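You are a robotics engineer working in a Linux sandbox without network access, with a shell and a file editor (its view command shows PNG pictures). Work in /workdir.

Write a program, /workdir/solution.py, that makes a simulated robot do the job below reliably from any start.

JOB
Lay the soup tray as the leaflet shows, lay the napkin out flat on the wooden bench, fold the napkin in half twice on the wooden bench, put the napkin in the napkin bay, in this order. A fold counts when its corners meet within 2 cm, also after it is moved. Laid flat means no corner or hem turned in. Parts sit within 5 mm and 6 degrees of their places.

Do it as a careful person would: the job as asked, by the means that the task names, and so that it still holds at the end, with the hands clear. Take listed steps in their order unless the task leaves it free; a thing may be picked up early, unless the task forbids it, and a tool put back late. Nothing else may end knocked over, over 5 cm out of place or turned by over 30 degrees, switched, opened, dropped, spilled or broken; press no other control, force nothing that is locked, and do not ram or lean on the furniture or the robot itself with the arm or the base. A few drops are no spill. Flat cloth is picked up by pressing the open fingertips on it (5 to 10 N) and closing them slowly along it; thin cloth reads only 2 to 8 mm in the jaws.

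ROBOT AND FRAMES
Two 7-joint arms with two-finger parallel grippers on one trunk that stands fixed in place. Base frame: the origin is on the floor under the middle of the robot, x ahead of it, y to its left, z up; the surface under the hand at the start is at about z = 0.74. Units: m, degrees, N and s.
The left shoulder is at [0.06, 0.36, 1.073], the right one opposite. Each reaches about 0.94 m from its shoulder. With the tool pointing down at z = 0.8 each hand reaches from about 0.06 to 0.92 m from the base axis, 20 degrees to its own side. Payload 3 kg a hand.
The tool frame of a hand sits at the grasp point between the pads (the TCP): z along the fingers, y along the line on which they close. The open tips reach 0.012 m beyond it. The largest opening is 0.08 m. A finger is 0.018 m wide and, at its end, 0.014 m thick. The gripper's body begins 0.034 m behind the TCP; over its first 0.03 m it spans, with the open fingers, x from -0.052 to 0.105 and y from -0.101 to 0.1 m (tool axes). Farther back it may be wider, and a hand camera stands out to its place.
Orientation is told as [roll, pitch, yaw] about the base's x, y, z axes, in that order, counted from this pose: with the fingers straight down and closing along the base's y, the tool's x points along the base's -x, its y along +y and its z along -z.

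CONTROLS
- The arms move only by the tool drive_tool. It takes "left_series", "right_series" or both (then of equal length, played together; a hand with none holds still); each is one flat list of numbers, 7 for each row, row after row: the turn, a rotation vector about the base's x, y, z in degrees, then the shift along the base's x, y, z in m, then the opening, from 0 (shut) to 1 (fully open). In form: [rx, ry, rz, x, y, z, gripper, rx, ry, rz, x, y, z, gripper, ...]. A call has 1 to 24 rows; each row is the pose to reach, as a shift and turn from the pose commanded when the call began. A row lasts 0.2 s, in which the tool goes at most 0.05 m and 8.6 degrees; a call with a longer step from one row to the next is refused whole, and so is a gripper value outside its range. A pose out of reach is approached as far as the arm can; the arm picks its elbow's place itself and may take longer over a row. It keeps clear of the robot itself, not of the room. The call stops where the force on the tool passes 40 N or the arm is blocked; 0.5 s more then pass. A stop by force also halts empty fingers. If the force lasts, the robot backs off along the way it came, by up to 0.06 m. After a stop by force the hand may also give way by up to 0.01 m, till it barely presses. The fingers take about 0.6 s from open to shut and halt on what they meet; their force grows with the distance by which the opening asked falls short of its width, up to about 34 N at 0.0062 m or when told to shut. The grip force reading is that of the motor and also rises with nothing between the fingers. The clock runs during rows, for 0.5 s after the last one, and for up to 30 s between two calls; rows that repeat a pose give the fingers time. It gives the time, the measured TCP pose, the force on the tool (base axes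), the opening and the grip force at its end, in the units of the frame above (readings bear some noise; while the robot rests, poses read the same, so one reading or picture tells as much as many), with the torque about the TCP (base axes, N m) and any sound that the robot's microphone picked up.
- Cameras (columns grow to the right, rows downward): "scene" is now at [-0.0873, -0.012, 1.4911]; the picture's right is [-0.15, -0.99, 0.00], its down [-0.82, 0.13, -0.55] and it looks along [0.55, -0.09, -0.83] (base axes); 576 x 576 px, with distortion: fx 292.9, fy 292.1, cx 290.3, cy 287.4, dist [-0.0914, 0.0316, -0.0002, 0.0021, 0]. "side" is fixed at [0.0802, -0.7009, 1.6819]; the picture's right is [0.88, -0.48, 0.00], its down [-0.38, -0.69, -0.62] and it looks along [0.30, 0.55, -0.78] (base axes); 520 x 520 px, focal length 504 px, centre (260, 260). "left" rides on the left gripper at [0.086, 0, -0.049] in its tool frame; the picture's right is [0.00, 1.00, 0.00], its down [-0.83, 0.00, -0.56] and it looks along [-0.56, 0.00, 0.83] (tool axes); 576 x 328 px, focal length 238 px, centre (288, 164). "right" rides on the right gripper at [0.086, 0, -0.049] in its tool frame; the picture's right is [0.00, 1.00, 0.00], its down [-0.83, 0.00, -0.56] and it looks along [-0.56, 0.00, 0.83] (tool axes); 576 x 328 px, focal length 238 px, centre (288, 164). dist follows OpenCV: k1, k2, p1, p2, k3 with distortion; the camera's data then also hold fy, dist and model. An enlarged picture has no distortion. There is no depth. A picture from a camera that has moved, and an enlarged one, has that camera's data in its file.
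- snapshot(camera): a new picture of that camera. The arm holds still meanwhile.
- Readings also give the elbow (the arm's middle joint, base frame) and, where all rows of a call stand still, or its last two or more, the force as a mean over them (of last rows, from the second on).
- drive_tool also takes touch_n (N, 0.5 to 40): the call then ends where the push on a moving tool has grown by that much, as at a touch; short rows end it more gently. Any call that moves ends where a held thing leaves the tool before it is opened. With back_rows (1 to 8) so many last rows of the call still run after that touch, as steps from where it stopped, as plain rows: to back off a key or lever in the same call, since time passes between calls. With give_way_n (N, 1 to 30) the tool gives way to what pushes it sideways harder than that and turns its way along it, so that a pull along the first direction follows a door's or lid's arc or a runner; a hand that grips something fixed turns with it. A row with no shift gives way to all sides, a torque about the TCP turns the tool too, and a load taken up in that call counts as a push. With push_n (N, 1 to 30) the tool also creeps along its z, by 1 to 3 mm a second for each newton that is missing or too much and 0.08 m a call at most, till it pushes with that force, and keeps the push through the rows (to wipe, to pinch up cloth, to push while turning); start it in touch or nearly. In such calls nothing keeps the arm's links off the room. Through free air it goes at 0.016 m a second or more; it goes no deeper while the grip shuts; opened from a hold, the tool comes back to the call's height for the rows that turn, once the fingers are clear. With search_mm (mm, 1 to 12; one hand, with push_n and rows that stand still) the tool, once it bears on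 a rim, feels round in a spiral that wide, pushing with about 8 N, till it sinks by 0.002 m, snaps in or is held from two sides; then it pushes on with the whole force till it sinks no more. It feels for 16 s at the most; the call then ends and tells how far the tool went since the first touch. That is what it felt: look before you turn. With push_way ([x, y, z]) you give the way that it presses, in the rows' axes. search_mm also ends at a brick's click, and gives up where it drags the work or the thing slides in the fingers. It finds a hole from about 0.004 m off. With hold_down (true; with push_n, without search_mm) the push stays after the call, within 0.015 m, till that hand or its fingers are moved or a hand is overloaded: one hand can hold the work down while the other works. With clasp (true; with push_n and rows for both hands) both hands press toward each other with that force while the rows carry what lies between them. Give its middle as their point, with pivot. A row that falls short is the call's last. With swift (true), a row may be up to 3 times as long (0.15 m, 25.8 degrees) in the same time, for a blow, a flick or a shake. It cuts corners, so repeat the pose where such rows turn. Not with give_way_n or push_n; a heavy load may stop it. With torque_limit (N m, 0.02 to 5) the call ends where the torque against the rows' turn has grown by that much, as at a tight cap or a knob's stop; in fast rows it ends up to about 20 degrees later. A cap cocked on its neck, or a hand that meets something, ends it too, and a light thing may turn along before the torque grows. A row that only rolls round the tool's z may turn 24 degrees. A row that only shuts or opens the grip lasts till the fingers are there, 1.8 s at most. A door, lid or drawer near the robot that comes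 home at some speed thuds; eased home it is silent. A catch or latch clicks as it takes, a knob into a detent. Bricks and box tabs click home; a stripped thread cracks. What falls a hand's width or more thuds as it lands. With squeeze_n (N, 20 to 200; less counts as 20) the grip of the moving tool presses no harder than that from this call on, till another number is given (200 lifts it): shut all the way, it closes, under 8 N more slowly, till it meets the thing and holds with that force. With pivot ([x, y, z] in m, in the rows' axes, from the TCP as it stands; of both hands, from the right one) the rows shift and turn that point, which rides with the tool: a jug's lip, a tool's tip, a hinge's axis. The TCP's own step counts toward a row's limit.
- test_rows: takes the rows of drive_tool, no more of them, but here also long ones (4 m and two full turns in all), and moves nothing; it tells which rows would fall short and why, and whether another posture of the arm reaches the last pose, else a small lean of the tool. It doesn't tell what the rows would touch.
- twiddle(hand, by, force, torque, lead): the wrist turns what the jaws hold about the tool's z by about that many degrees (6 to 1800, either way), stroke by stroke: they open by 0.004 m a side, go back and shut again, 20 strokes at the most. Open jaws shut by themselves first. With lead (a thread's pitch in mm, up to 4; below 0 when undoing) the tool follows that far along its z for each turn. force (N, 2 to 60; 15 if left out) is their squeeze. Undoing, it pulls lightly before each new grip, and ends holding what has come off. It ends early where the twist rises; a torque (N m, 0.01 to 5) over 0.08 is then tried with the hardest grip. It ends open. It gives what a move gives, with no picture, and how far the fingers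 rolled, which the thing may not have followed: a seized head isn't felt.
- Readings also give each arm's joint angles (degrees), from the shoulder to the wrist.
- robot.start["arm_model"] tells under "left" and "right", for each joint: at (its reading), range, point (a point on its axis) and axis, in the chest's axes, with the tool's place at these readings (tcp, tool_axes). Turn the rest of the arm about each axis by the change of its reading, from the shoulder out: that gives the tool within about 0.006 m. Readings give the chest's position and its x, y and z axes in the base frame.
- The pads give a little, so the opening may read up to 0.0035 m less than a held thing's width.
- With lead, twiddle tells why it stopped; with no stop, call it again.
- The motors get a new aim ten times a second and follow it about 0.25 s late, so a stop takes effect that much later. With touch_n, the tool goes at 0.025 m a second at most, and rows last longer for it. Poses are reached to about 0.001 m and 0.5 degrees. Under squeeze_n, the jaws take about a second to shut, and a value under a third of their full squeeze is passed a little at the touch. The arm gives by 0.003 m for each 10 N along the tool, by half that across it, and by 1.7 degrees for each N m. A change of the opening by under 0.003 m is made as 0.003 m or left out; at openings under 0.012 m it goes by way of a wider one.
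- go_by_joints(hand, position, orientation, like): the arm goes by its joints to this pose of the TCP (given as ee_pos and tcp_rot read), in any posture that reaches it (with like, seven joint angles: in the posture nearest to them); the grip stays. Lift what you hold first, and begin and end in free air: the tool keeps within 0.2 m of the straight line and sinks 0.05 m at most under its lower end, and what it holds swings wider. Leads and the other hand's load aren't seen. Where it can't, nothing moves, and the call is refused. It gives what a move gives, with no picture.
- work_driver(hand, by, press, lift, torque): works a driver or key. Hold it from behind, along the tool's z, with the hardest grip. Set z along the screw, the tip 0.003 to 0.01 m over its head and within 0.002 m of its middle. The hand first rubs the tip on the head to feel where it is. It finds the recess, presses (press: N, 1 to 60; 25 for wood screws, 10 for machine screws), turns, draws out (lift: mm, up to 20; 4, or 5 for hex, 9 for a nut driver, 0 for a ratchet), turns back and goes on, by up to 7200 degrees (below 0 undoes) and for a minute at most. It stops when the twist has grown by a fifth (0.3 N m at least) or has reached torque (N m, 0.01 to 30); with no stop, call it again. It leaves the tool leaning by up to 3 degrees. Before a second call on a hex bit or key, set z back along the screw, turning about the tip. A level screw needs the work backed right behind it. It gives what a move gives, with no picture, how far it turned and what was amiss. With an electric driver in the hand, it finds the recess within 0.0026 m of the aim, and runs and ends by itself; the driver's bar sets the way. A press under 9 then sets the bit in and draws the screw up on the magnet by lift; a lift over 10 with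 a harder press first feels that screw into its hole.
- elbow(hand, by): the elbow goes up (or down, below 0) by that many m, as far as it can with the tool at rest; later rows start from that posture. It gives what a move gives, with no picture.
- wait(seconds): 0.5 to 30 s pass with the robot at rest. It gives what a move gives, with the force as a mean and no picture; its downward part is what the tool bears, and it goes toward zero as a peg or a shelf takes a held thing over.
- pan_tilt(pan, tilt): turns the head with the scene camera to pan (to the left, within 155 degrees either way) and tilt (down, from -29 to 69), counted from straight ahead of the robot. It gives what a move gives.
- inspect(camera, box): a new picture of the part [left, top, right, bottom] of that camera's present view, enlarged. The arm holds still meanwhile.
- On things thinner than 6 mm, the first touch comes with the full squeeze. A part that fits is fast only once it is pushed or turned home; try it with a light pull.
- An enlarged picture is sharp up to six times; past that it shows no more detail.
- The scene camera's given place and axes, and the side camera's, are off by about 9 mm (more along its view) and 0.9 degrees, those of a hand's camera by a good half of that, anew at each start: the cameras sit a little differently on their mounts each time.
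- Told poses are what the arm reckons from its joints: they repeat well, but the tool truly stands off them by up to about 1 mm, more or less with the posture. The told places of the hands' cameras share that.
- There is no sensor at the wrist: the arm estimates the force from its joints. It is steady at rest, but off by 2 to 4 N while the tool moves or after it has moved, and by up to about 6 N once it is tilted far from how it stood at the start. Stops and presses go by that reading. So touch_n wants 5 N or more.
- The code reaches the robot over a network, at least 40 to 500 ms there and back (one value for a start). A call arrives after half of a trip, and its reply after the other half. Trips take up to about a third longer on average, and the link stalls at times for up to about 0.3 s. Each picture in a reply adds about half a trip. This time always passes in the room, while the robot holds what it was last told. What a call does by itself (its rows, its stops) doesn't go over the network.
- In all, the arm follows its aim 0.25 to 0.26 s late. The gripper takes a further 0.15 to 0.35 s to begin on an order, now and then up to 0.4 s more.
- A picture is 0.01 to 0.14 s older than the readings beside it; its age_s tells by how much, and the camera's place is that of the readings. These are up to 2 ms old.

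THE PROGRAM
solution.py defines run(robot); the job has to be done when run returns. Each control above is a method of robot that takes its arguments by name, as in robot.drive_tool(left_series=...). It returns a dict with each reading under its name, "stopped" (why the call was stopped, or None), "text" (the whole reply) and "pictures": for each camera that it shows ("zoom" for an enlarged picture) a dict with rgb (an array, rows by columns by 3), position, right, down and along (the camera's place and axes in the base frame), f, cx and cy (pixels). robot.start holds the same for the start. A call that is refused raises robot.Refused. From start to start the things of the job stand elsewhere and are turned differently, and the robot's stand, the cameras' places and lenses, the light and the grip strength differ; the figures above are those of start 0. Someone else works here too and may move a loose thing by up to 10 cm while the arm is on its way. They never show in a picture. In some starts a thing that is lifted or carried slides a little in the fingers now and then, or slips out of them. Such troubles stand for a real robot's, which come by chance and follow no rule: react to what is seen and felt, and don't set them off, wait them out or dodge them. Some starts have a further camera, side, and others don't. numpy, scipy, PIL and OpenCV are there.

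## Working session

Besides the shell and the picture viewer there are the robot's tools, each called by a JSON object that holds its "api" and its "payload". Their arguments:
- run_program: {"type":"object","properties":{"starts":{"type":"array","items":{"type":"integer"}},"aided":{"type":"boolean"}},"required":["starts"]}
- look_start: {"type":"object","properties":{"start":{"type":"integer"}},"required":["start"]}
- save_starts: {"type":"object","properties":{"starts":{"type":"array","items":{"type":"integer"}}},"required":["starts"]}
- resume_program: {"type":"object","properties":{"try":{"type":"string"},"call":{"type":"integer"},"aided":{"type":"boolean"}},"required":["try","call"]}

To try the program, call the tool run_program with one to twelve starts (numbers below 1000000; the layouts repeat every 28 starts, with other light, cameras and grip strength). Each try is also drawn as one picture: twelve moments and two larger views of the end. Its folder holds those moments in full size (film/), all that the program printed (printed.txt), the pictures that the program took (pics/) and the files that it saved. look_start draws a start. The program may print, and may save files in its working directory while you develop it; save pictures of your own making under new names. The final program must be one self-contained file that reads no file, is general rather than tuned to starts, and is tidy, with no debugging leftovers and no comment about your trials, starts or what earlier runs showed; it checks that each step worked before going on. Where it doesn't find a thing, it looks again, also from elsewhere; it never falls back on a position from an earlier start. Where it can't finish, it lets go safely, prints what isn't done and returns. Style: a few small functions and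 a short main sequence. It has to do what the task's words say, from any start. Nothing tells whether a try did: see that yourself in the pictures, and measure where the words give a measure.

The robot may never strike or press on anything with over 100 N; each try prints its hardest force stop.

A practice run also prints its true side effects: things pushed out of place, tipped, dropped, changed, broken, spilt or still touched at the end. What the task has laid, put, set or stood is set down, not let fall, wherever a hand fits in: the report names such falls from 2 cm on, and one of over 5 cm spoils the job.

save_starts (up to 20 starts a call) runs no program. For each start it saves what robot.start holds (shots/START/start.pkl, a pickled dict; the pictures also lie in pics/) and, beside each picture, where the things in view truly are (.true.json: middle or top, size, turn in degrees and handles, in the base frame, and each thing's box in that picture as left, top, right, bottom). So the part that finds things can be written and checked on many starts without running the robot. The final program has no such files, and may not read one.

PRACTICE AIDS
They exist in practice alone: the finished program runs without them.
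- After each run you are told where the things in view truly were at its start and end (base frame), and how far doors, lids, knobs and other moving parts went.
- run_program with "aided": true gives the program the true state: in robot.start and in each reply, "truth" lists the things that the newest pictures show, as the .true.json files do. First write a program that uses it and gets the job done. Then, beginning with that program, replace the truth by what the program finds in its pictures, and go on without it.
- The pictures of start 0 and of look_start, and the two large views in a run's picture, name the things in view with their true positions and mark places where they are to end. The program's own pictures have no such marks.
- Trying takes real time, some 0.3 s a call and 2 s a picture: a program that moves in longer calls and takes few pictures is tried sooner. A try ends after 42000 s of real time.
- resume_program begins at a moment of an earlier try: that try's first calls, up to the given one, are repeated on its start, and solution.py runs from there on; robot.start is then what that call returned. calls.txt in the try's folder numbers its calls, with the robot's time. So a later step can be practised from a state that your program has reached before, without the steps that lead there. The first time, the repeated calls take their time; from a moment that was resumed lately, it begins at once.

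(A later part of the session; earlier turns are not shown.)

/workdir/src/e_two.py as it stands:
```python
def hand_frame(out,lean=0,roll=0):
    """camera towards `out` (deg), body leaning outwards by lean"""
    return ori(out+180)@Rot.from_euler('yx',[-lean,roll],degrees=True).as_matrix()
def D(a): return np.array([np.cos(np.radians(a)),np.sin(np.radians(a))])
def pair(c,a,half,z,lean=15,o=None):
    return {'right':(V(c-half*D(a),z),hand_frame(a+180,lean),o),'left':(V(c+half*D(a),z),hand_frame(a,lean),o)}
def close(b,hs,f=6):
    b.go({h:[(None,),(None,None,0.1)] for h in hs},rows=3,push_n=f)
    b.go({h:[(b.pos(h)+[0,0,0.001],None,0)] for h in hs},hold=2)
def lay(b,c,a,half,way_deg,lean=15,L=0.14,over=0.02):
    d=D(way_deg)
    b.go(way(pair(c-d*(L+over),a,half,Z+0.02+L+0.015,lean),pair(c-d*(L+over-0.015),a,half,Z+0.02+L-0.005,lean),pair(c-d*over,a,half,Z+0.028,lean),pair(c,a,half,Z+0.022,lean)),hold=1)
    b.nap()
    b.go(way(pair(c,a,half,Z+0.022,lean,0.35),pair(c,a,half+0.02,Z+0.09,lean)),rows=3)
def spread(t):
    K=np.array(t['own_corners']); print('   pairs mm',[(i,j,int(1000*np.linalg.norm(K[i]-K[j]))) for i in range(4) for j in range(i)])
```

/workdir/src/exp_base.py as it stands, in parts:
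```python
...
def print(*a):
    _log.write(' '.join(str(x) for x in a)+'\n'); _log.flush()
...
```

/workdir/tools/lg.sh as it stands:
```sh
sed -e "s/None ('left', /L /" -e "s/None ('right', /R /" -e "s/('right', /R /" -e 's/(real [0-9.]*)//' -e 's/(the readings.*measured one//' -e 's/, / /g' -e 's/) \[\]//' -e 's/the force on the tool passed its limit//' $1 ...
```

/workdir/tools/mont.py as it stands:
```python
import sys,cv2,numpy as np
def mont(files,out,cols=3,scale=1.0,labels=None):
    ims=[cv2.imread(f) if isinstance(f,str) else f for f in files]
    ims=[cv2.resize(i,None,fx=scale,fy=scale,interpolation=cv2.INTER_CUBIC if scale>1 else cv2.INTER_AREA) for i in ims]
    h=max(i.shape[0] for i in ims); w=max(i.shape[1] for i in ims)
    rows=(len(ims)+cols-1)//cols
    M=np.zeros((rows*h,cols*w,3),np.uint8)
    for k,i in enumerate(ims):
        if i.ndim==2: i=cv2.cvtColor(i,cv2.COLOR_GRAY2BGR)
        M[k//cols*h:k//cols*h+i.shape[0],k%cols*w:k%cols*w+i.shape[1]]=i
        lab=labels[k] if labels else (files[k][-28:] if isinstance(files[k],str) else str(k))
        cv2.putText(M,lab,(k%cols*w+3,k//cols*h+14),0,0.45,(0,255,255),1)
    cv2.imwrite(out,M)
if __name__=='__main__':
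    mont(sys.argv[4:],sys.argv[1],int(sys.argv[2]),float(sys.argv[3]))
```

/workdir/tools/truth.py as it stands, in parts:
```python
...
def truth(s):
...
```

```bash
cd /workdir; for d in $(ls -d runs/* | tail -2); do echo $d; bash tools/lg.sh $d/log.txt 130 | grep -v ' J ' | tail -n +6; done; python tools/mont.py view/m.png 4 0.6 $(ls -d runs/* | tail -2 | sed 's/$/\/v*.png/')
```

```text
runs/034_start6
   torque 0.34565899423210944
go 162.7  L [0.5471 0.2541 0.7539] [-3.1 0.0 -78.1] [5.0 1.7 14.4] 0.0114 9.0
go 164.3  L [0.5465 0.2541 0.7541] [-3.3 0.0 -78.1] [3.8 1.5 14.0] 0.0062 12.2
   napkin [[0.421 0.3 0.741] [0.434 0.313 0.741] [0.432 0.296 0.741] [0.428 0.285 0.741]] 0.22 0.778
go 166.8  L [0.4653 0.2379 0.8943] [-0.5 -0.1 -78.0] [1.5 1.0 -1.8] 0.0033 5.4
   napkin [[0.456 0.3 0.757] [0.454 0.306 0.772] [0.478 0.282 0.741] [0.468 0.281 0.753]] 0.08 0.913
go 170.0  L [0.5358 0.3029 0.7619] [-0.5 -0.1 -78.0] [-1.0 0.3 -1.0] 0.0033 5.7
   napkin [[0.409 0.35 0.741] [0.423 0.36 0.741] [0.47 0.331 0.74] [0.415 0.327 0.741]] 0.22 0.783
go 171.8  L [0.556 0.3074 0.8298] [-0.5 -0.1 -78.0] [0.5 -0.8 -1.2] 0.0396 0.0
go 174.6  L [0.5298 0.2697 1.0505] [0.1 20.0 0.2] [-0.4 1.1 -1.5] 0.0796 0.1
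   napkin [[0.409 0.35 0.741] [0.423 0.361 0.741] [0.471 0.331 0.74] [0.415 0.327 0.741]] 0.25 0.777
   pairs mm [(1 0 17) (2 0 64) (2 1 56) (3 0 23) (3 1 34) (3 2 56)]
runs/035_start6
   torque 0.3234028167757058
go 162.7  stopped in row 16 (left hand): the held thing left the tool; the commanded pose is now the measured one ('left' [0.5412 
go 163.8  L [0.5411 0.2786 0.7547] [-3.2 0.1 -77.7] [1.0 -0.2 -0.4] 0.0035 6.2
   napkin [[0.42 0.302 0.741] [0.436 0.316 0.741] [0.432 0.297 0.741] [0.427 0.287 0.741]] 0.24 0.773
go 166.3  L [0.4633 0.2621 0.9002] [0.1 0.0 -78.0] [0.2 0.2 -1.9] 0.0033 5.6
   napkin [[0.452 0.309 0.769] [0.439 0.314 0.789] [0.457 0.313 0.752] [0.454 0.304 0.769]] 0.08 0.915
go 169.5  L [0.5302 0.3276 0.7621] [0.1 0.0 -78.1] [-0.5 -0.3 -0.1] 0.0033 5.8
   napkin [[0.408 0.355 0.743] [0.425 0.363 0.741] [0.41 0.352 0.741] [0.411 0.346 0.742]] 0.23 0.778
go 171.3  L [0.5505 0.3314 0.8301] [0.1 0.0 -78.1] [0.1 0.5 -2.2] 0.0405 0.1
go 174.1  L [0.5306 0.2702 1.0511] [-0.1 19.8 0.3] [-0.8 0.9 -1.5] 0.0799 0.1
   napkin [[0.418 0.357 0.743] [0.434 0.366 0.741] [0.419 0.354 0.741] [0.421 0.348 0.742]] 0.24 0.779
   pairs mm [(1 0 18) (2 0 3) (2 1 19) (3 0 9) (3 1 22) (3 2 6)]
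```

View /workdir/view/m.png

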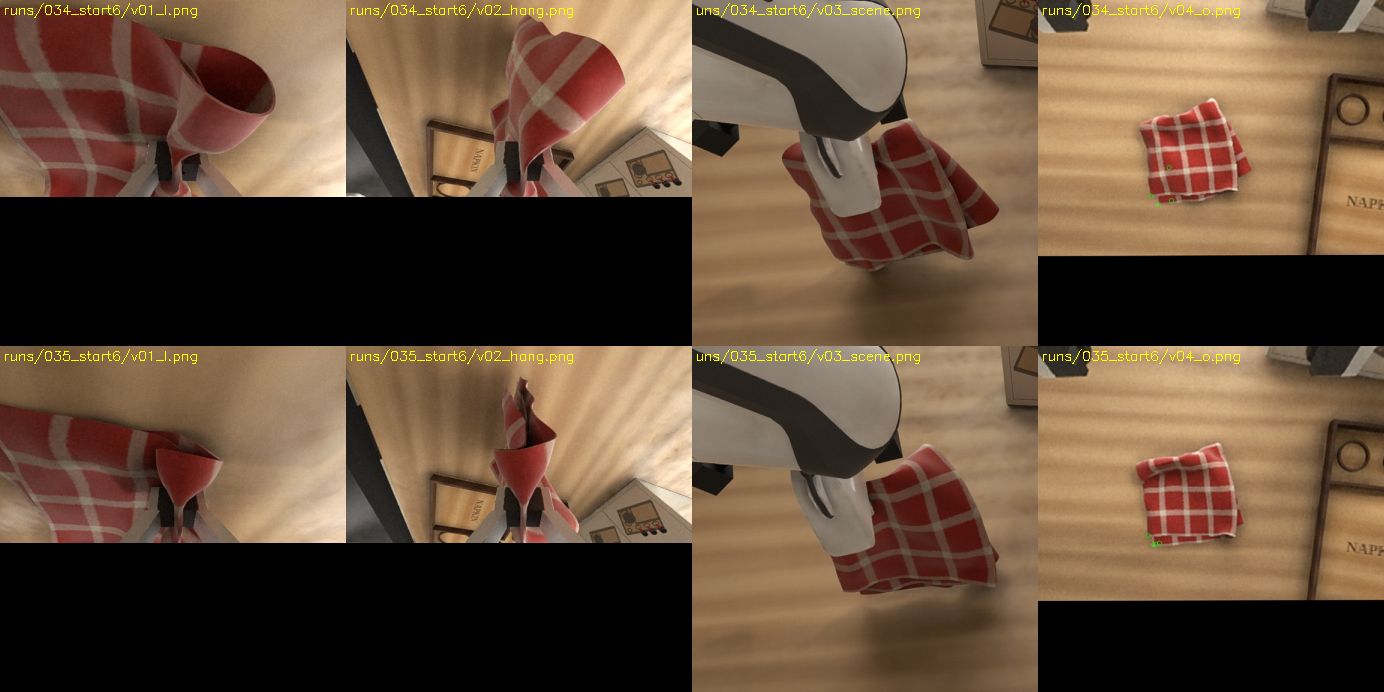

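```bash
cd /workdir && ls && wc -l src/* tools/*
```

```text
__pycache__
mk.sh
pics
runs
shots
solution.py
src
start0
tools
view
   19 src/e1.py
   28 src/e2.py
   54 src/e3.py
   45 src/e4.py
   55 src/e5.py
   29 src/e6.py
   16 src/e7.py
   32 src/e8.py
   30 src/e_common.py
   71 src/e_edge.py
   17 src/e_pin.py
   16 src/e_two.py
   94 src/exp_base.py
    1 tools/lg.sh
   15 tools/mont.py
   10 tools/truth.py
  532 total
```

```bash
cd /workdir && cat mk.sh && cat src/exp_base.py src/e_common.py
```

```text
cat src/exp_base.py src/e_common.py src/e_pin.py src/e_two.py src/e_edge.py > solution.py; cat >> solution.py
import time, pickle
import cv2
import numpy as np
from scipy.spatial.transform import Rotation as Rot
DOWN = np.diag([-1.0, 1.0, -1.0])
def ori(yaw=0, pitch=0, roll=0):
    return Rot.from_euler('xyz', [roll, pitch, yaw], degrees=True).as_matrix() @ DOWN
_log=open('log.txt','a')
def print(*a):
    _log.write(' '.join(str(x) for x in a)+'\n'); _log.flush()
SH={'left':np.array([0.06,0.36,1.073]),'right':np.array([0.06,-0.36,1.073])}
def wrist_gap(h,p,R):
    q=np.array(p)-0.207*R[:,2]-SH[h]
    a=q@R[:,2]; r=np.linalg.norm(q-a*R[:,2])
    return np.hypot(a,r-0.088)
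def lean(h,p,R,axis=None,lo=0.27,hi=0.68):
    d=np.array(p)-SH[h]
    ax=np.array([d[1],-d[0],0])/np.hypot(d[0],d[1]) if axis is None else axis
    for a in sorted(range(-45,46,3),key=abs):
        Q=Rot.from_rotvec(np.radians(a)*ax).as_matrix()@R
        if lo<=wrist_gap(h,p,Q)<=hi: return Q
    return R
def project(c,P):
    d=np.asarray(P)-c['position']; z=d@c['along']
    return np.stack([c['cx']+c['f']*(d@c['right'])/z,c['cy']+c.get('fy',c['f'])*(d@c['down'])/z],-1)
X0,Y0,NX,NY=0.15,-0.05,900,800
def ortho(c,z=0.742):
    X,Y=np.meshgrid(X0+np.arange(NX)/1000,Y0+np.arange(NY)/1000,indexing='ij')
    uv=project(c,np.stack([X,Y,np.full_like(X,z)],-1)).astype(np.float32)
    return cv2.remap(c['rgb'],uv[...,0]-.5,uv[...,1]-.5,cv2.INTER_CUBIC)
def redmask(im):
    f=cv2.GaussianBlur(im,(0,0),1).astype(np.float32)+4
    m=((np.log(f[...,0]/f[...,1])>0.55)&(np.log(f[...,1]/f[...,2])<0.3)).astype(np.uint8)
    m=cv2.morphologyEx(m,cv2.MORPH_OPEN,np.ones((3,3),np.uint8))
    m=cv2.morphologyEx(m,cv2.MORPH_CLOSE,cv2.getStructuringElement(cv2.MORPH_ELLIPSE,(19,19)))
    n,l,st,_=cv2.connectedComponentsWithStats(m)
    return (l==1+np.argmax(st[1:,4])).astype(np.uint8)
class B:
    def __init__(s, robot):
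        s.r = robot; s.now = dict(robot.start); s.open = {h: min(1, s.now[h+'_gripper_width']/0.08) if s.now[h+'_grip_force']<5 else 0 for h in ('left','right')}
        s.truth = robot.start.get('truth'); s.t0=time.time()
    def take(s, r):
        s.now.update(r)
        if r.get('truth'): s.truth = r['truth']
        return r
    def pos(s, h): return np.array(s.now[h+'_ee_pos'])
    def rot(s, h): return Rot.from_euler('xyz', s.now[h+'_tcp_rot'], degrees=True).as_matrix() @ DOWN
    def thing(s, n): return [t for t in s.truth if t['name']==n][0]
    def go(s, goals, step=0.045, turn=8.0, hold=0, **kw):
        """goals: hand -> list of (pos, rot, opening) waypoints"""
        goals = {h: [w] if isinstance(w, tuple) else w for h, w in goals.items()}
        n_way = len(next(iter(goals.values())))
        poses = {h: [] for h in goals}
        cur = {h: (s.pos(h), s.rot(h), s.open[h]) for h in goals}
        for k in range(n_way):
            tgt = {}
            for h in goals:
                g = list(goals[h][k]) + [None]*3
                tgt[h] = tuple(c if v is None else v for c, v in zip(cur[h], g))
            n = 1
            for h in goals:
                n = max(n, int(np.ceil(np.linalg.norm(np.array(tgt[h][0])-cur[h][0])/step)), int(np.ceil(np.degrees(Rot.from_matrix(tgt[h][1]@cur[h][1].T).magnitude())/turn)), kw.get('rows',1))
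            for h in goals:
                rv = Rot.from_matrix(tgt[h][1]@cur[h][1].T).as_rotvec()
                for i in range(1, n+1):
                    a = i/n
                    poses[h].append((cur[h][0]+a*(np.array(tgt[h][0])-cur[h][0]), Rot.from_rotvec(a*rv).as_matrix()@cur[h][1], cur[h][2]+a*(tgt[h][2]-cur[h][2])))
                cur[h] = (np.array(tgt[h][0],float), tgt[h][1], tgt[h][2])
        kw.pop('rows',None)
        for h in goals: poses[h] += [poses[h][-1]]*hold
        N = len(next(iter(poses.values())))
        ref = {h: (s.pos(h), s.rot(h)) for h in goals}
        for i in range(0, N, 24):
            args = {}
            for h in goals:
                rows = []
                for p, R, o in poses[h][i:i+24]:
                    rows += list(Rot.from_matrix(R@ref[h][1].T).as_rotvec(degrees=True)) + list(p-ref[h][0]) + [float(np.clip(o,0,1))]
                args[h+'_series'] = [float(v) for v in rows]
                ref[h] = poses[h][i:i+24][-1][:2]; s.open[h] = poses[h][i:i+24][-1][2]
            t=time.time()
            r = s.take(s.r.drive_tool(**args, **kw))
            print('go %.1f (real %.1f)'%(r['time_s'], time.time()-t), r['stopped'], *[(h, r[h+'_ee_pos'], r[h+'_tcp_rot'], r[h+'_contact_force'], r[h+'_gripper_width'], r[h+'_grip_force']) for h in goals], list(r.get('pictures',{})))
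            if r['stopped']: break
            if any(np.linalg.norm(s.pos(h)-ref[h][0])>0.02 for h in goals) and 'push_n' not in kw: print('SHORT', r['text'].split('head pan')[1]); break
        return r
    def mv(s, h, p=None, R=None, o=None, **kw): return s.go({h: [(p, R, o)]}, **kw)
    def snap(s, c, box=None):
        r = s.take(s.r.snapshot(camera=c) if box is None else s.r.inspect(camera=c, box=[int(b) for b in box]))
        return r['pictures'][c if box is None else 'zoom']
    def nap(s):
        try: t=s.thing('napkin'); print('   napkin', t['own_corners'], t['lies_open'], t['top_z'])
        except IndexError: print('   napkin unseen'); return None
        return t
Z=0.74
def P(h,p,yaw,o=None,pitch=0): return (p,lean(h,p,ori(yaw,pitch),lo=0.25,hi=0.70),o)
def pinch(b,pts,o=0.5,f=6,shift=0.0,z=0.019):
    g={}
    for h,(xy,yaw,n) in pts.items():
        p=[xy[0],xy[1],Z+z]; R=ori(yaw)
        g[h]=[([xy[0],xy[1],Z+0.07],R,o),(p,R,o)]
    b.go(g,hold=1)
    b.go({h:[(None,),(b.pos(h)+np.r_[shift*pts[h][2],0],None,0.1)] for h in pts},rows=4,push_n=f)
    b.go({h:[(b.pos(h)+[0,0,0.001],None,0)] for h in pts},hold=2)
    return {h:b.now[h+'_gripper_width']>0.0006 for h in pts}
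N=[0]
def save(im,tag):
    N[0]+=1; cv2.imwrite('v%02d_%s.png'%(N[0],tag),im[...,::-1])
def peek(b,p,size=0.4,cam='scene',tag=''):
    c=b.r.start['pictures'].get(cam) or b.snap(cam)
    uv=project(c,np.array(p,float)); r=max(48,size/2*c['f']/((np.array(p)-c['position'])@c['along']))
    W=c['rgb'].shape[0]; uv=np.clip(uv,r,W-r)
    save(b.snap(cam,[uv[0]-r,uv[1]-r,uv[0]+r,uv[1]+r])['rgb'],cam+tag)
def look(b,xy,z=1.05,tag=''):
    b.go({'left':[([xy[0]+0.05,xy[1],z],ori(0,20),1)]})
    c=b.snap('left'); t=b.nap(); im=ortho(c)
    if t:
        for k in t['own_corners']: cv2.circle(im,(int((k[1]-Y0)*1000),int((k[0]-X0)*1000)),4,(0,255,0),1)
    save(im[::-1,::-1][300:876,200:776],'o'+tag)
    return t
def way(*ws): return {h:[k[h] for k in ws] for h in ws[0]}
def unit(v): return v/np.linalg.norm(v)
def ang(v): return np.degrees(np.arctan2(v[1],v[0]))
def V(xy,z): return np.array([xy[0],xy[1],z])
```

```bash
cd /workdir && cat src/e_pin.py src/e_two.py src/e_edge.py; sed -n '/^def run/,$p' solution.py
```

```text
def zoom(b,tag,h='left'): save(b.snap(h)['rgb'],tag)
def pin(b,p,yaw,o,f,tag,o2=0.1,shift=0,n=np.zeros(2),roll=0,pitch=0,z0=0.05,z1=0.02):
    print('== pinch',tag)
    R=ori(yaw)@Rot.from_euler('xy',[roll,pitch],degrees=True).as_matrix()
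    b.go({'left':[(V(p,Z+z0),R,o),(V(p,Z+z1),)]},hold=1)
    b.go({'left':[(None,),(b.pos('left')+np.r_[shift*n,0],None,o2)]},rows=4,push_n=f)
    if o2<=0.1: b.go({'left':[(b.pos('left')+[0,0,0.001],None,0)]},hold=2)
    zoom(b,tag); b.nap()
    return b.now['left_gripper_width']
def finish(b,lay=True):
    p=b.pos('left')[:2]; u=np.array([0,1.])
    b.go({'left':[(V(p,0.93),),(V(p+0.08*u,0.93),)]},hold=1)
    peek(b,V(p+0.05*u,0.85),0.35); b.nap()
    if not lay: return
    b.go({'left':[(V(p+0.05*u,0.90),),(V(p-0.10*u,0.772),),(V(p-0.12*u,0.762),)]},hold=1)
    b.go({'left':[(None,None,0.4),(b.pos('left')+[0,0,0.07],)]},rows=3)
    look(b,(0.5,0.35))
def hand_frame(out,lean=0,roll=0):
    """camera towards `out` (deg), body leaning outwards by lean"""
    return ori(out+180)@Rot.from_euler('yx',[-lean,roll],degrees=True).as_matrix()
def D(a): return np.array([np.cos(np.radians(a)),np.sin(np.radians(a))])
def pair(c,a,half,z,lean=15,o=None):
    return {'right':(V(c-half*D(a),z),hand_frame(a+180,lean),o),'left':(V(c+half*D(a),z),hand_frame(a,lean),o)}
def close(b,hs,f=6):
    b.go({h:[(None,),(None,None,0.1)] for h in hs},rows=3,push_n=f)
    b.go({h:[(b.pos(h)+[0,0,0.001],None,0)] for h in hs},hold=2)
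def lay(b,c,a,half,way_deg,lean=15,L=0.14,over=0.02):
    d=D(way_deg)
    b.go(way(pair(c-d*(L+over),a,half,Z+0.02+L+0.015,lean),pair(c-d*(L+over-0.015),a,half,Z+0.02+L-0.005,lean),pair(c-d*over,a,half,Z+0.028,lean),pair(c,a,half,Z+0.022,lean)),hold=1)
    b.nap()
    b.go(way(pair(c,a,half,Z+0.022,lean,0.35),pair(c,a,half+0.02,Z+0.09,lean)),rows=3)
def spread(t):
    K=np.array(t['own_corners']); print('   pairs mm',[(i,j,int(1000*np.linalg.norm(K[i]-K[j]))) for i in range(4) for j in range(i)])
def corners(b):
    b.snap('scene'); t=b.nap(); return np.array(t['own_corners'])
def scoop(b,e,n,tag,grab=0.028,gap=0.006,f=7,h='left',yaw=None,roll=0.0,static=True):
    """e: point on the edge, n: unit normal into the cloth"""
    w=grab+gap; p=e+n*(grab-w/2)
    if yaw is None: yaw=(ang(n)+90+90)%180-90
    R=Rot.from_rotvec(np.radians(roll)*np.array([n[1],-n[0],0])).as_matrix()@ori(yaw)
    b.go({h:[(V(p,Z+0.06),R,w/0.08),(V(p,Z+0.022),)]},hold=1)
    b.go({h:[(None,),(b.pos(h)+np.r_[(w/2-0.004)*n*static,0],None,0.1)]},rows=5,push_n=f)
    b.go({h:[(b.pos(h)+[0,0,0.001],None,0)]},hold=2)
    zoom(b,tag,h); b.nap()
    return b.pos(h)[:2]
def scoop2(b,e,a,half,n,grab=0.030,gap=0.006,f=7,static=1,roll=0):
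    w=grab+gap; p=e+n*(grab-w/2)
    def pr(hf,z,o=None):
        g=pair(p,a,hf,z,15,o); Q=Rot.from_rotvec(np.radians(roll)*np.array([n[1],-n[0],0])).as_matrix()
        return {h:(v[0],Q@v[1],v[2]) for h,v in g.items()}
    b.go(pr(half+0.04,0.88,w/0.08))
    b.go(way(pr(half+0.003,Z+0.06),pr(half+0.003,Z+0.024)),hold=1)
    hs=('left','right')
    b.go({h:[(None,),(b.pos(h)+np.r_[(w/2-0.004)*n*static,0],None,0.1)] for h in hs},rows=5,push_n=f)
    b.go({h:[(b.pos(h)+[0,0,0.001],None,0)] for h in hs},hold=2)
    b.nap()
    return (b.pos('left')+b.pos('right'))[:2]/2
def away(b):
    b.go({'right':[(b.pos('right')+[0,-0.04,0.08],),([0.35,-0.1,1.0],ori(60))],'left':[(b.pos('left')+[0,0.04,0.08],),(b.pos('left')+[0,0.05,0.15],)]})
def joints(b): print('   J',b.now['left_joint angles'],b.now['left_elbow'],b.now['right_joint angles'],b.now['right_elbow'])
def byj(b,h,p,R,like):
    e=Rot.from_matrix(R@DOWN).as_euler('xyz',degrees=True)
    r=b.take(b.r.go_by_joints(hand=h,position=[float(x) for x in p],orientation=[float(x) for x in e],like=[float(x) for x in like]))
    print('byj %.1f'%r['time_s'],r['stopped'],r[h+'_ee_pos']); joints(b)
def tipped(g,n,deg):
    """finger tips turned towards n"""
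    Q=Rot.from_rotvec(np.radians(deg)*np.array([n[1],-n[0],0])).as_matrix()
    return {h:(v[0],Q@v[1],v[2]) for h,v in g.items()}
def scoop1(b,h,e,n,R,grab=0.028,gap=0.006,f=7,roll=0):
    w=grab+gap; p=e+n*(grab-w/2)
    R=Rot.from_rotvec(np.radians(roll)*np.array([n[1],-n[0],0])).as_matrix()@R
    b.go({h:[(V(p,Z+0.06),R,w/0.08),(V(p,Z+0.023),)]},hold=1)
    b.go({h:[(None,),(b.pos(h)+np.r_[(w/2-0.004)*n,0],None,0.1)]},rows=5,push_n=f)
    b.go({h:[(b.pos(h)+[0,0,0.001],None,0)]},hold=2)
    b.nap()
    return b.pos(h)[:2]
def scoop3(b,h,e,n,R,grab=0.05,gap=0.012,f=7,H=0.0034,rmax=6):
    w=grab+gap; f1=e+n*grab; ax=np.array([n[1],-n[0],0])
    def st(w):
        ph=min(np.arcsin(H/(w+0.014)),np.radians(rmax))
        return f1-n*(w/2+0.012*np.sin(ph)), Rot.from_rotvec(ph*ax).as_matrix()@R, (w/2+0.014)*np.sin(ph)
    p,Q,z0=st(w)
    b.go({h:[(V(p,Z+0.06),Q,w/0.08),(V(p,Z+0.026),)]},hold=1); print('   torque',np.array(b.now[h+'_ft_torque'])@ax)
    b.go({h:[(None,)]},rows=7,push_n=f)
    print('   torque',np.array(b.now[h+'_ft_torque'])@ax)
    P=b.pos(h); ws=[]
    for x in np.linspace(w,0.012,9)[1:]:
        q,Q,z=st(x); ws.append((P+np.r_[q-p,z-z0],Q,x/0.08))
    b.go({h:ws},push_n=f,rows=2)
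    b.go({h:[(b.pos(h)+[0,0,0.001],None,0)]},hold=2)
    b.nap()
    return b.pos(h)[:2]

def carry(b,off,hold):
    K=corners(b)[:,:2]
    u=D(12); a=102; v=D(a); n=-u
    k=K.mean(0); e=k+0.152*u-off*v; g=0.056
    byj(b,'left',V(e,0.9),hand_frame(a),[-10,10,-15,140,0,40,-80])
    p=scoop3(b,'left',e,n,hand_frame(a),g,f=15,H=0.002,rmax=4); zoom(b,'l')
    b.go({'left':[(V(p+0.05*n,0.82),hand_frame(a)),(V(p+0.08*n,0.90),)]},hold=hold,step=0.03); b.nap(); zoom(b,'hang'); peek(b,V(p+0.08*n,0.85),0.3)
    q=p+0.05*v
    b.go({'left':[(V(q+0.13*n,0.89),),(V(q+0.02*n,Z+0.03),),(V(q,Z+0.022),)]},hold=1,step=0.03); b.nap()
    b.go({'left':[(V(q+0.012*u,Z+0.026),None,0.5),(V(q+0.02*u,Z+0.09),)]},rows=3)
    spread(look(b,(0.48,0.27)))
def run(robot):
    carry(B(robot),0.045,3)
```

```bash
cd /workdir && ls runs/003_start0/pics shots/0 shots/0/* && cat tools/mont.py tools/truth.py tools/lg.sh && python -c "
import sys; sys.path.insert(0,'tools')
from truth import truth
for t in truth(0): print(t)
"
```

```text
shots/0/start.pkl

runs/003_start0/pics:
000_left.json
000_left.png
000_right.json
000_right.png
000_scene.json
000_scene.png
000_side.json
000_side.png
003_scene.json
003_scene.png
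004_zoom.json
004_zoom.png
005_zoom.json
005_zoom.png
006_zoom.json
006_zoom.png
007_zoom.json
007_zoom.png
008_zoom.json
008_zoom.png
009_zoom.json
009_zoom.png
010_zoom.json
010_zoom.png
011_right.json
011_right.png
012_zoom.json
012_zoom.png

shots/0:
pics
start.pkl

shots/0/pics:
000_left.json
000_left.png
000_left.true.json
000_right.json
000_right.png
000_right.true.json
000_scene.json
000_scene.png
000_scene.true.json
000_side.json
000_side.png
000_side.true.json
import sys,cv2,numpy as np
def mont(files,out,cols=3,scale=1.0,labels=None):
    ims=[cv2.imread(f) if isinstance(f,str) else f for f in files]
    ims=[cv2.resize(i,None,fx=scale,fy=scale,interpolation=cv2.INTER_CUBIC if scale>1 else cv2.INTER_AREA) for i in ims]
    h=max(i.shape[0] for i in ims); w=max(i.shape[1] for i in ims)
    rows=(len(ims)+cols-1)//cols
    M=np.zeros((rows*h,cols*w,3),np.uint8)
    for k,i in enumerate(ims):
        if i.ndim==2: i=cv2.cvtColor(i,cv2.COLOR_GRAY2BGR)
        M[k//cols*h:k//cols*h+i.shape[0],k%cols*w:k%cols*w+i.shape[1]]=i
        lab=labels[k] if labels else (files[k][-28:] if isinstance(files[k],str) else str(k))
        cv2.putText(M,lab,(k%cols*w+3,k//cols*h+14),0,0.45,(0,255,255),1)
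    cv2.imwrite(out,M)
if __name__=='__main__':
    mont(sys.argv[4:],sys.argv[1],int(sys.argv[2]),float(sys.argv[3]))
import json
def truth(s):
    seen=[]
    for c in ['scene','left','right','side']:
        try: d=json.load(open(f'/workdir/shots/{s}/pics/000_{c}.true.json'))
        except: continue
        for t in d['things']:
            p=t.get('centre',t.get('top'))
            if not any(u['name']==t['name'] and u.get('centre',u.get('top'))==p for u in seen): seen.append(t)
    return seen
sed -e "s/None ('left', /L /" -e "s/None ('right', /R /" -e "s/('right', /R /" -e 's/(real [0-9.]*)//' -e 's/(the readings.*measured one//' -e 's/, / /g' -e 's/) \[\]//' -e 's/the force on the tool passed its limit//' $1 | cut -c1-${2:-200}
{'name': 'soup tray', 'centre': [0.437, -0.112, 0.751], 'size': [0.33, 0.3, 0.022], 'yaw': 179.0, 'tilt': 0, 'foot_top_z': [0.74, 0.762], 'box': [242, 234, 355, 333]}
{'name': 'straw bowl stand', 'centre': [0.308, -0.379, 0.762], 'size': [0.091, 0.091, 0.024], 'yaw': -90.0, 'tilt': 0, 'foot_top_z': [0.75, 0.774], 'box': [374, 286, 406, 315]}
{'name': 'clay soup bowl', 'centre': [0.313, -0.507, 0.781], 'size': [0.104, 0.104, 0.062], 'yaw': -90.0, 'tilt': 0, 'foot_top_z': [0.75, 0.812], 'box': [416, 271, 452, 304]}
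{'name': 'soup bowl lid', 'centre': [0.423, -0.463, 0.771], 'size': [0.104, 0.104, 0.042], 'yaw': -90.0, 'tilt': 0, 'foot_top_z': [0.75, 0.792], 'box': [385, 254, 417, 281]}
{'name': 'sauce dish', 'centre': [0.555, -0.424, 0.767], 'size': [0.052, 0.052, 0.034], 'yaw': -90.0, 'tilt': 0, 'foot_top_z': [0.75, 0.784], 'box': [371, 229, 387, 244]}
{'name': 'sauce dish', 'centre': [0.556, -0.514, 0.767], 'size': [0.052, 0.052, 0.034], 'yaw': -90.0, 'tilt': 0, 'foot_top_z': [0.75, 0.784], 'box': [395, 226, 411, 242]}
{'name': 'sauce dish', 'centre': [0.459, -0.584, 0.762], 'size': [0.052, 0.052, 0.034], 'yaw': 88.0, 'tilt': 19, 'foot_top_z': [0.737, 0.787], 'box': [424, 246, 441, 262]}
{'name': 'cork coaster', 'centre': [0.414, -0.359, 0.757], 'size': [0.058, 0.058, 0.015], 'yaw': -90.0, 'tilt': 0, 'foot_top_z': [0.75, 0.765], 'box': [362, 265, 382, 282]}
{'name': 'red clay tumbler', 'centre': [0.498, -0.358, 0.786], 'size': [0.056, 0.056, 0.072], 'yaw': -90.0, 'tilt': 0, 'foot_top_z': [0.75, 0.822], 'box': [357, 234, 376, 260]}
{'name': 'salt shaker', 'centre': [0.662, -0.369, 0.769], 'size': [0.034, 0.034, 0.058], 'yaw': -43.0, 'tilt': 0, 'foot_top_z': [0.74, 0.798], 'box': [348, 209, 359, 226]}
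{'name': 'napkin', 'centre': [0.795, 0.342, 0.754], 'corners': [[0.695, 0.316, 0.741], [0.878, 0.253, 0.741], [0.92, 0.379, 0.754], [0.8, 0.472, 0.745]], 'top_z': 0.789, 'own_corners': [[0.754, 0.314, 0.741], [0.715, 0.382, 0.741], [0.784, 0.447, 0.75], [0.878, 0.253, 0.741]], 'lies_open': 0.35, 'box': [125, 201, 184, 237]}
{'name': 'wooden bench', 'top': [0.63, -0.1, 0.74], 'size': [1.36, 0.78], 'yaw': -90.0}
{'name': 'napkin bay', 'top': [0.499, -0.066, 0.746], 'size': [0.19, 0.19], 'yaw': 179.0}
{'name': 'tray leaflet', 'centre': [0.782, -0.052, 0.873], 'size': [0.42, 0.193, 0.265], 'yaw': -92.0, 'tilt': 0, 'foot_top_z': [0.74, 1.005], 'box': [189, 133, 323, 231]}
{'name': 'table ware board', 'centre': [0.42, -0.445, 0.745], 'size': [0.24, 0.33, 0.01], 'yaw': -90.0, 'tilt': 0, 'foot_top_z': [0.74, 0.75], 'box': [347, 232, 448, 321]}
```

View /workdir/start0/pics/000_scene.png

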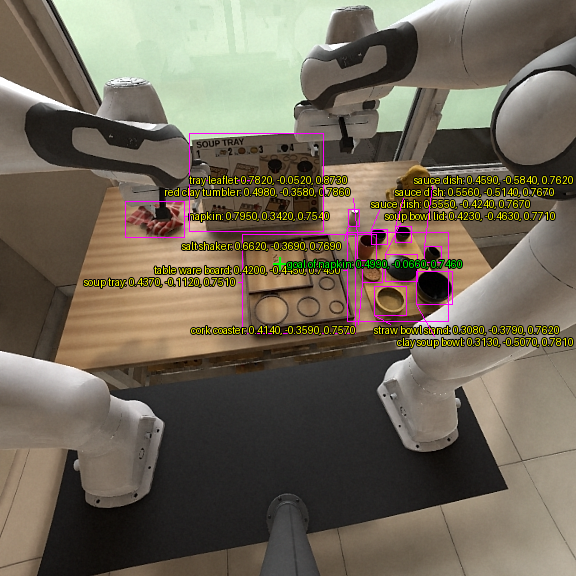

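```bash
cd /workdir && python tools/mont.py view/a.png 3 0.9 runs/003_start0/pics/004_zoom.png runs/003_start0/pics/009_zoom.png runs/003_start0/pics/010_zoom.png runs/003_start0/pics/011_right.png runs/003_start0/pics/012_zoom.png runs/003_start0/pics/008_zoom.png; cat runs/003_start0/pics/012_zoom.json runs/003_start0/pics/011_right.json runs/003_start0/pics/009_zoom.json; cat runs/003_start0/calls.txt | cut -c1-200
```

```text
{"position": [0.3652, -0.4499, 1.1989], "right": [-0.0045, 1.0, -0.0032], "down": [0.8273, 0.0055, 0.5617], "along": [0.5617, -0.0001, -0.8274], "f": 390.9, "cx": 350.3, "cy": 269.0, "age_s": 0.041}{"position": [0.3653, -0.4499, 1.1989], "right": [-0.0045, 1.0, -0.0032], "down": [0.8273, 0.0055, 0.5617], "along": [0.5617, -0.0001, -0.8274], "f": 238.4, "cx": 288.0, "cy": 164.0, "age_s": 0.027}{"position": [-0.0873, -0.012, 1.4911], "right": [-0.1545, -0.988, 0.0], "down": [-0.8238, 0.1288, -0.5521], "along": [0.5454, -0.0853, -0.8338], "f": 1338.9, "cx": 255.0, "cy": 310.7, "age_s": 0.031}1 2.0 s go_by_joints
2 4.3 s go_by_joints
3 4.4 s snapshot
4 4.5 s inspect
5 4.6 s inspect
6 4.7 s inspect
7 4.8 s inspect
8 4.8 s inspect
9 4.9 s inspect
10 5.0 s inspect
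11 5.1 s snapshot
12 5.2 s inspect
```

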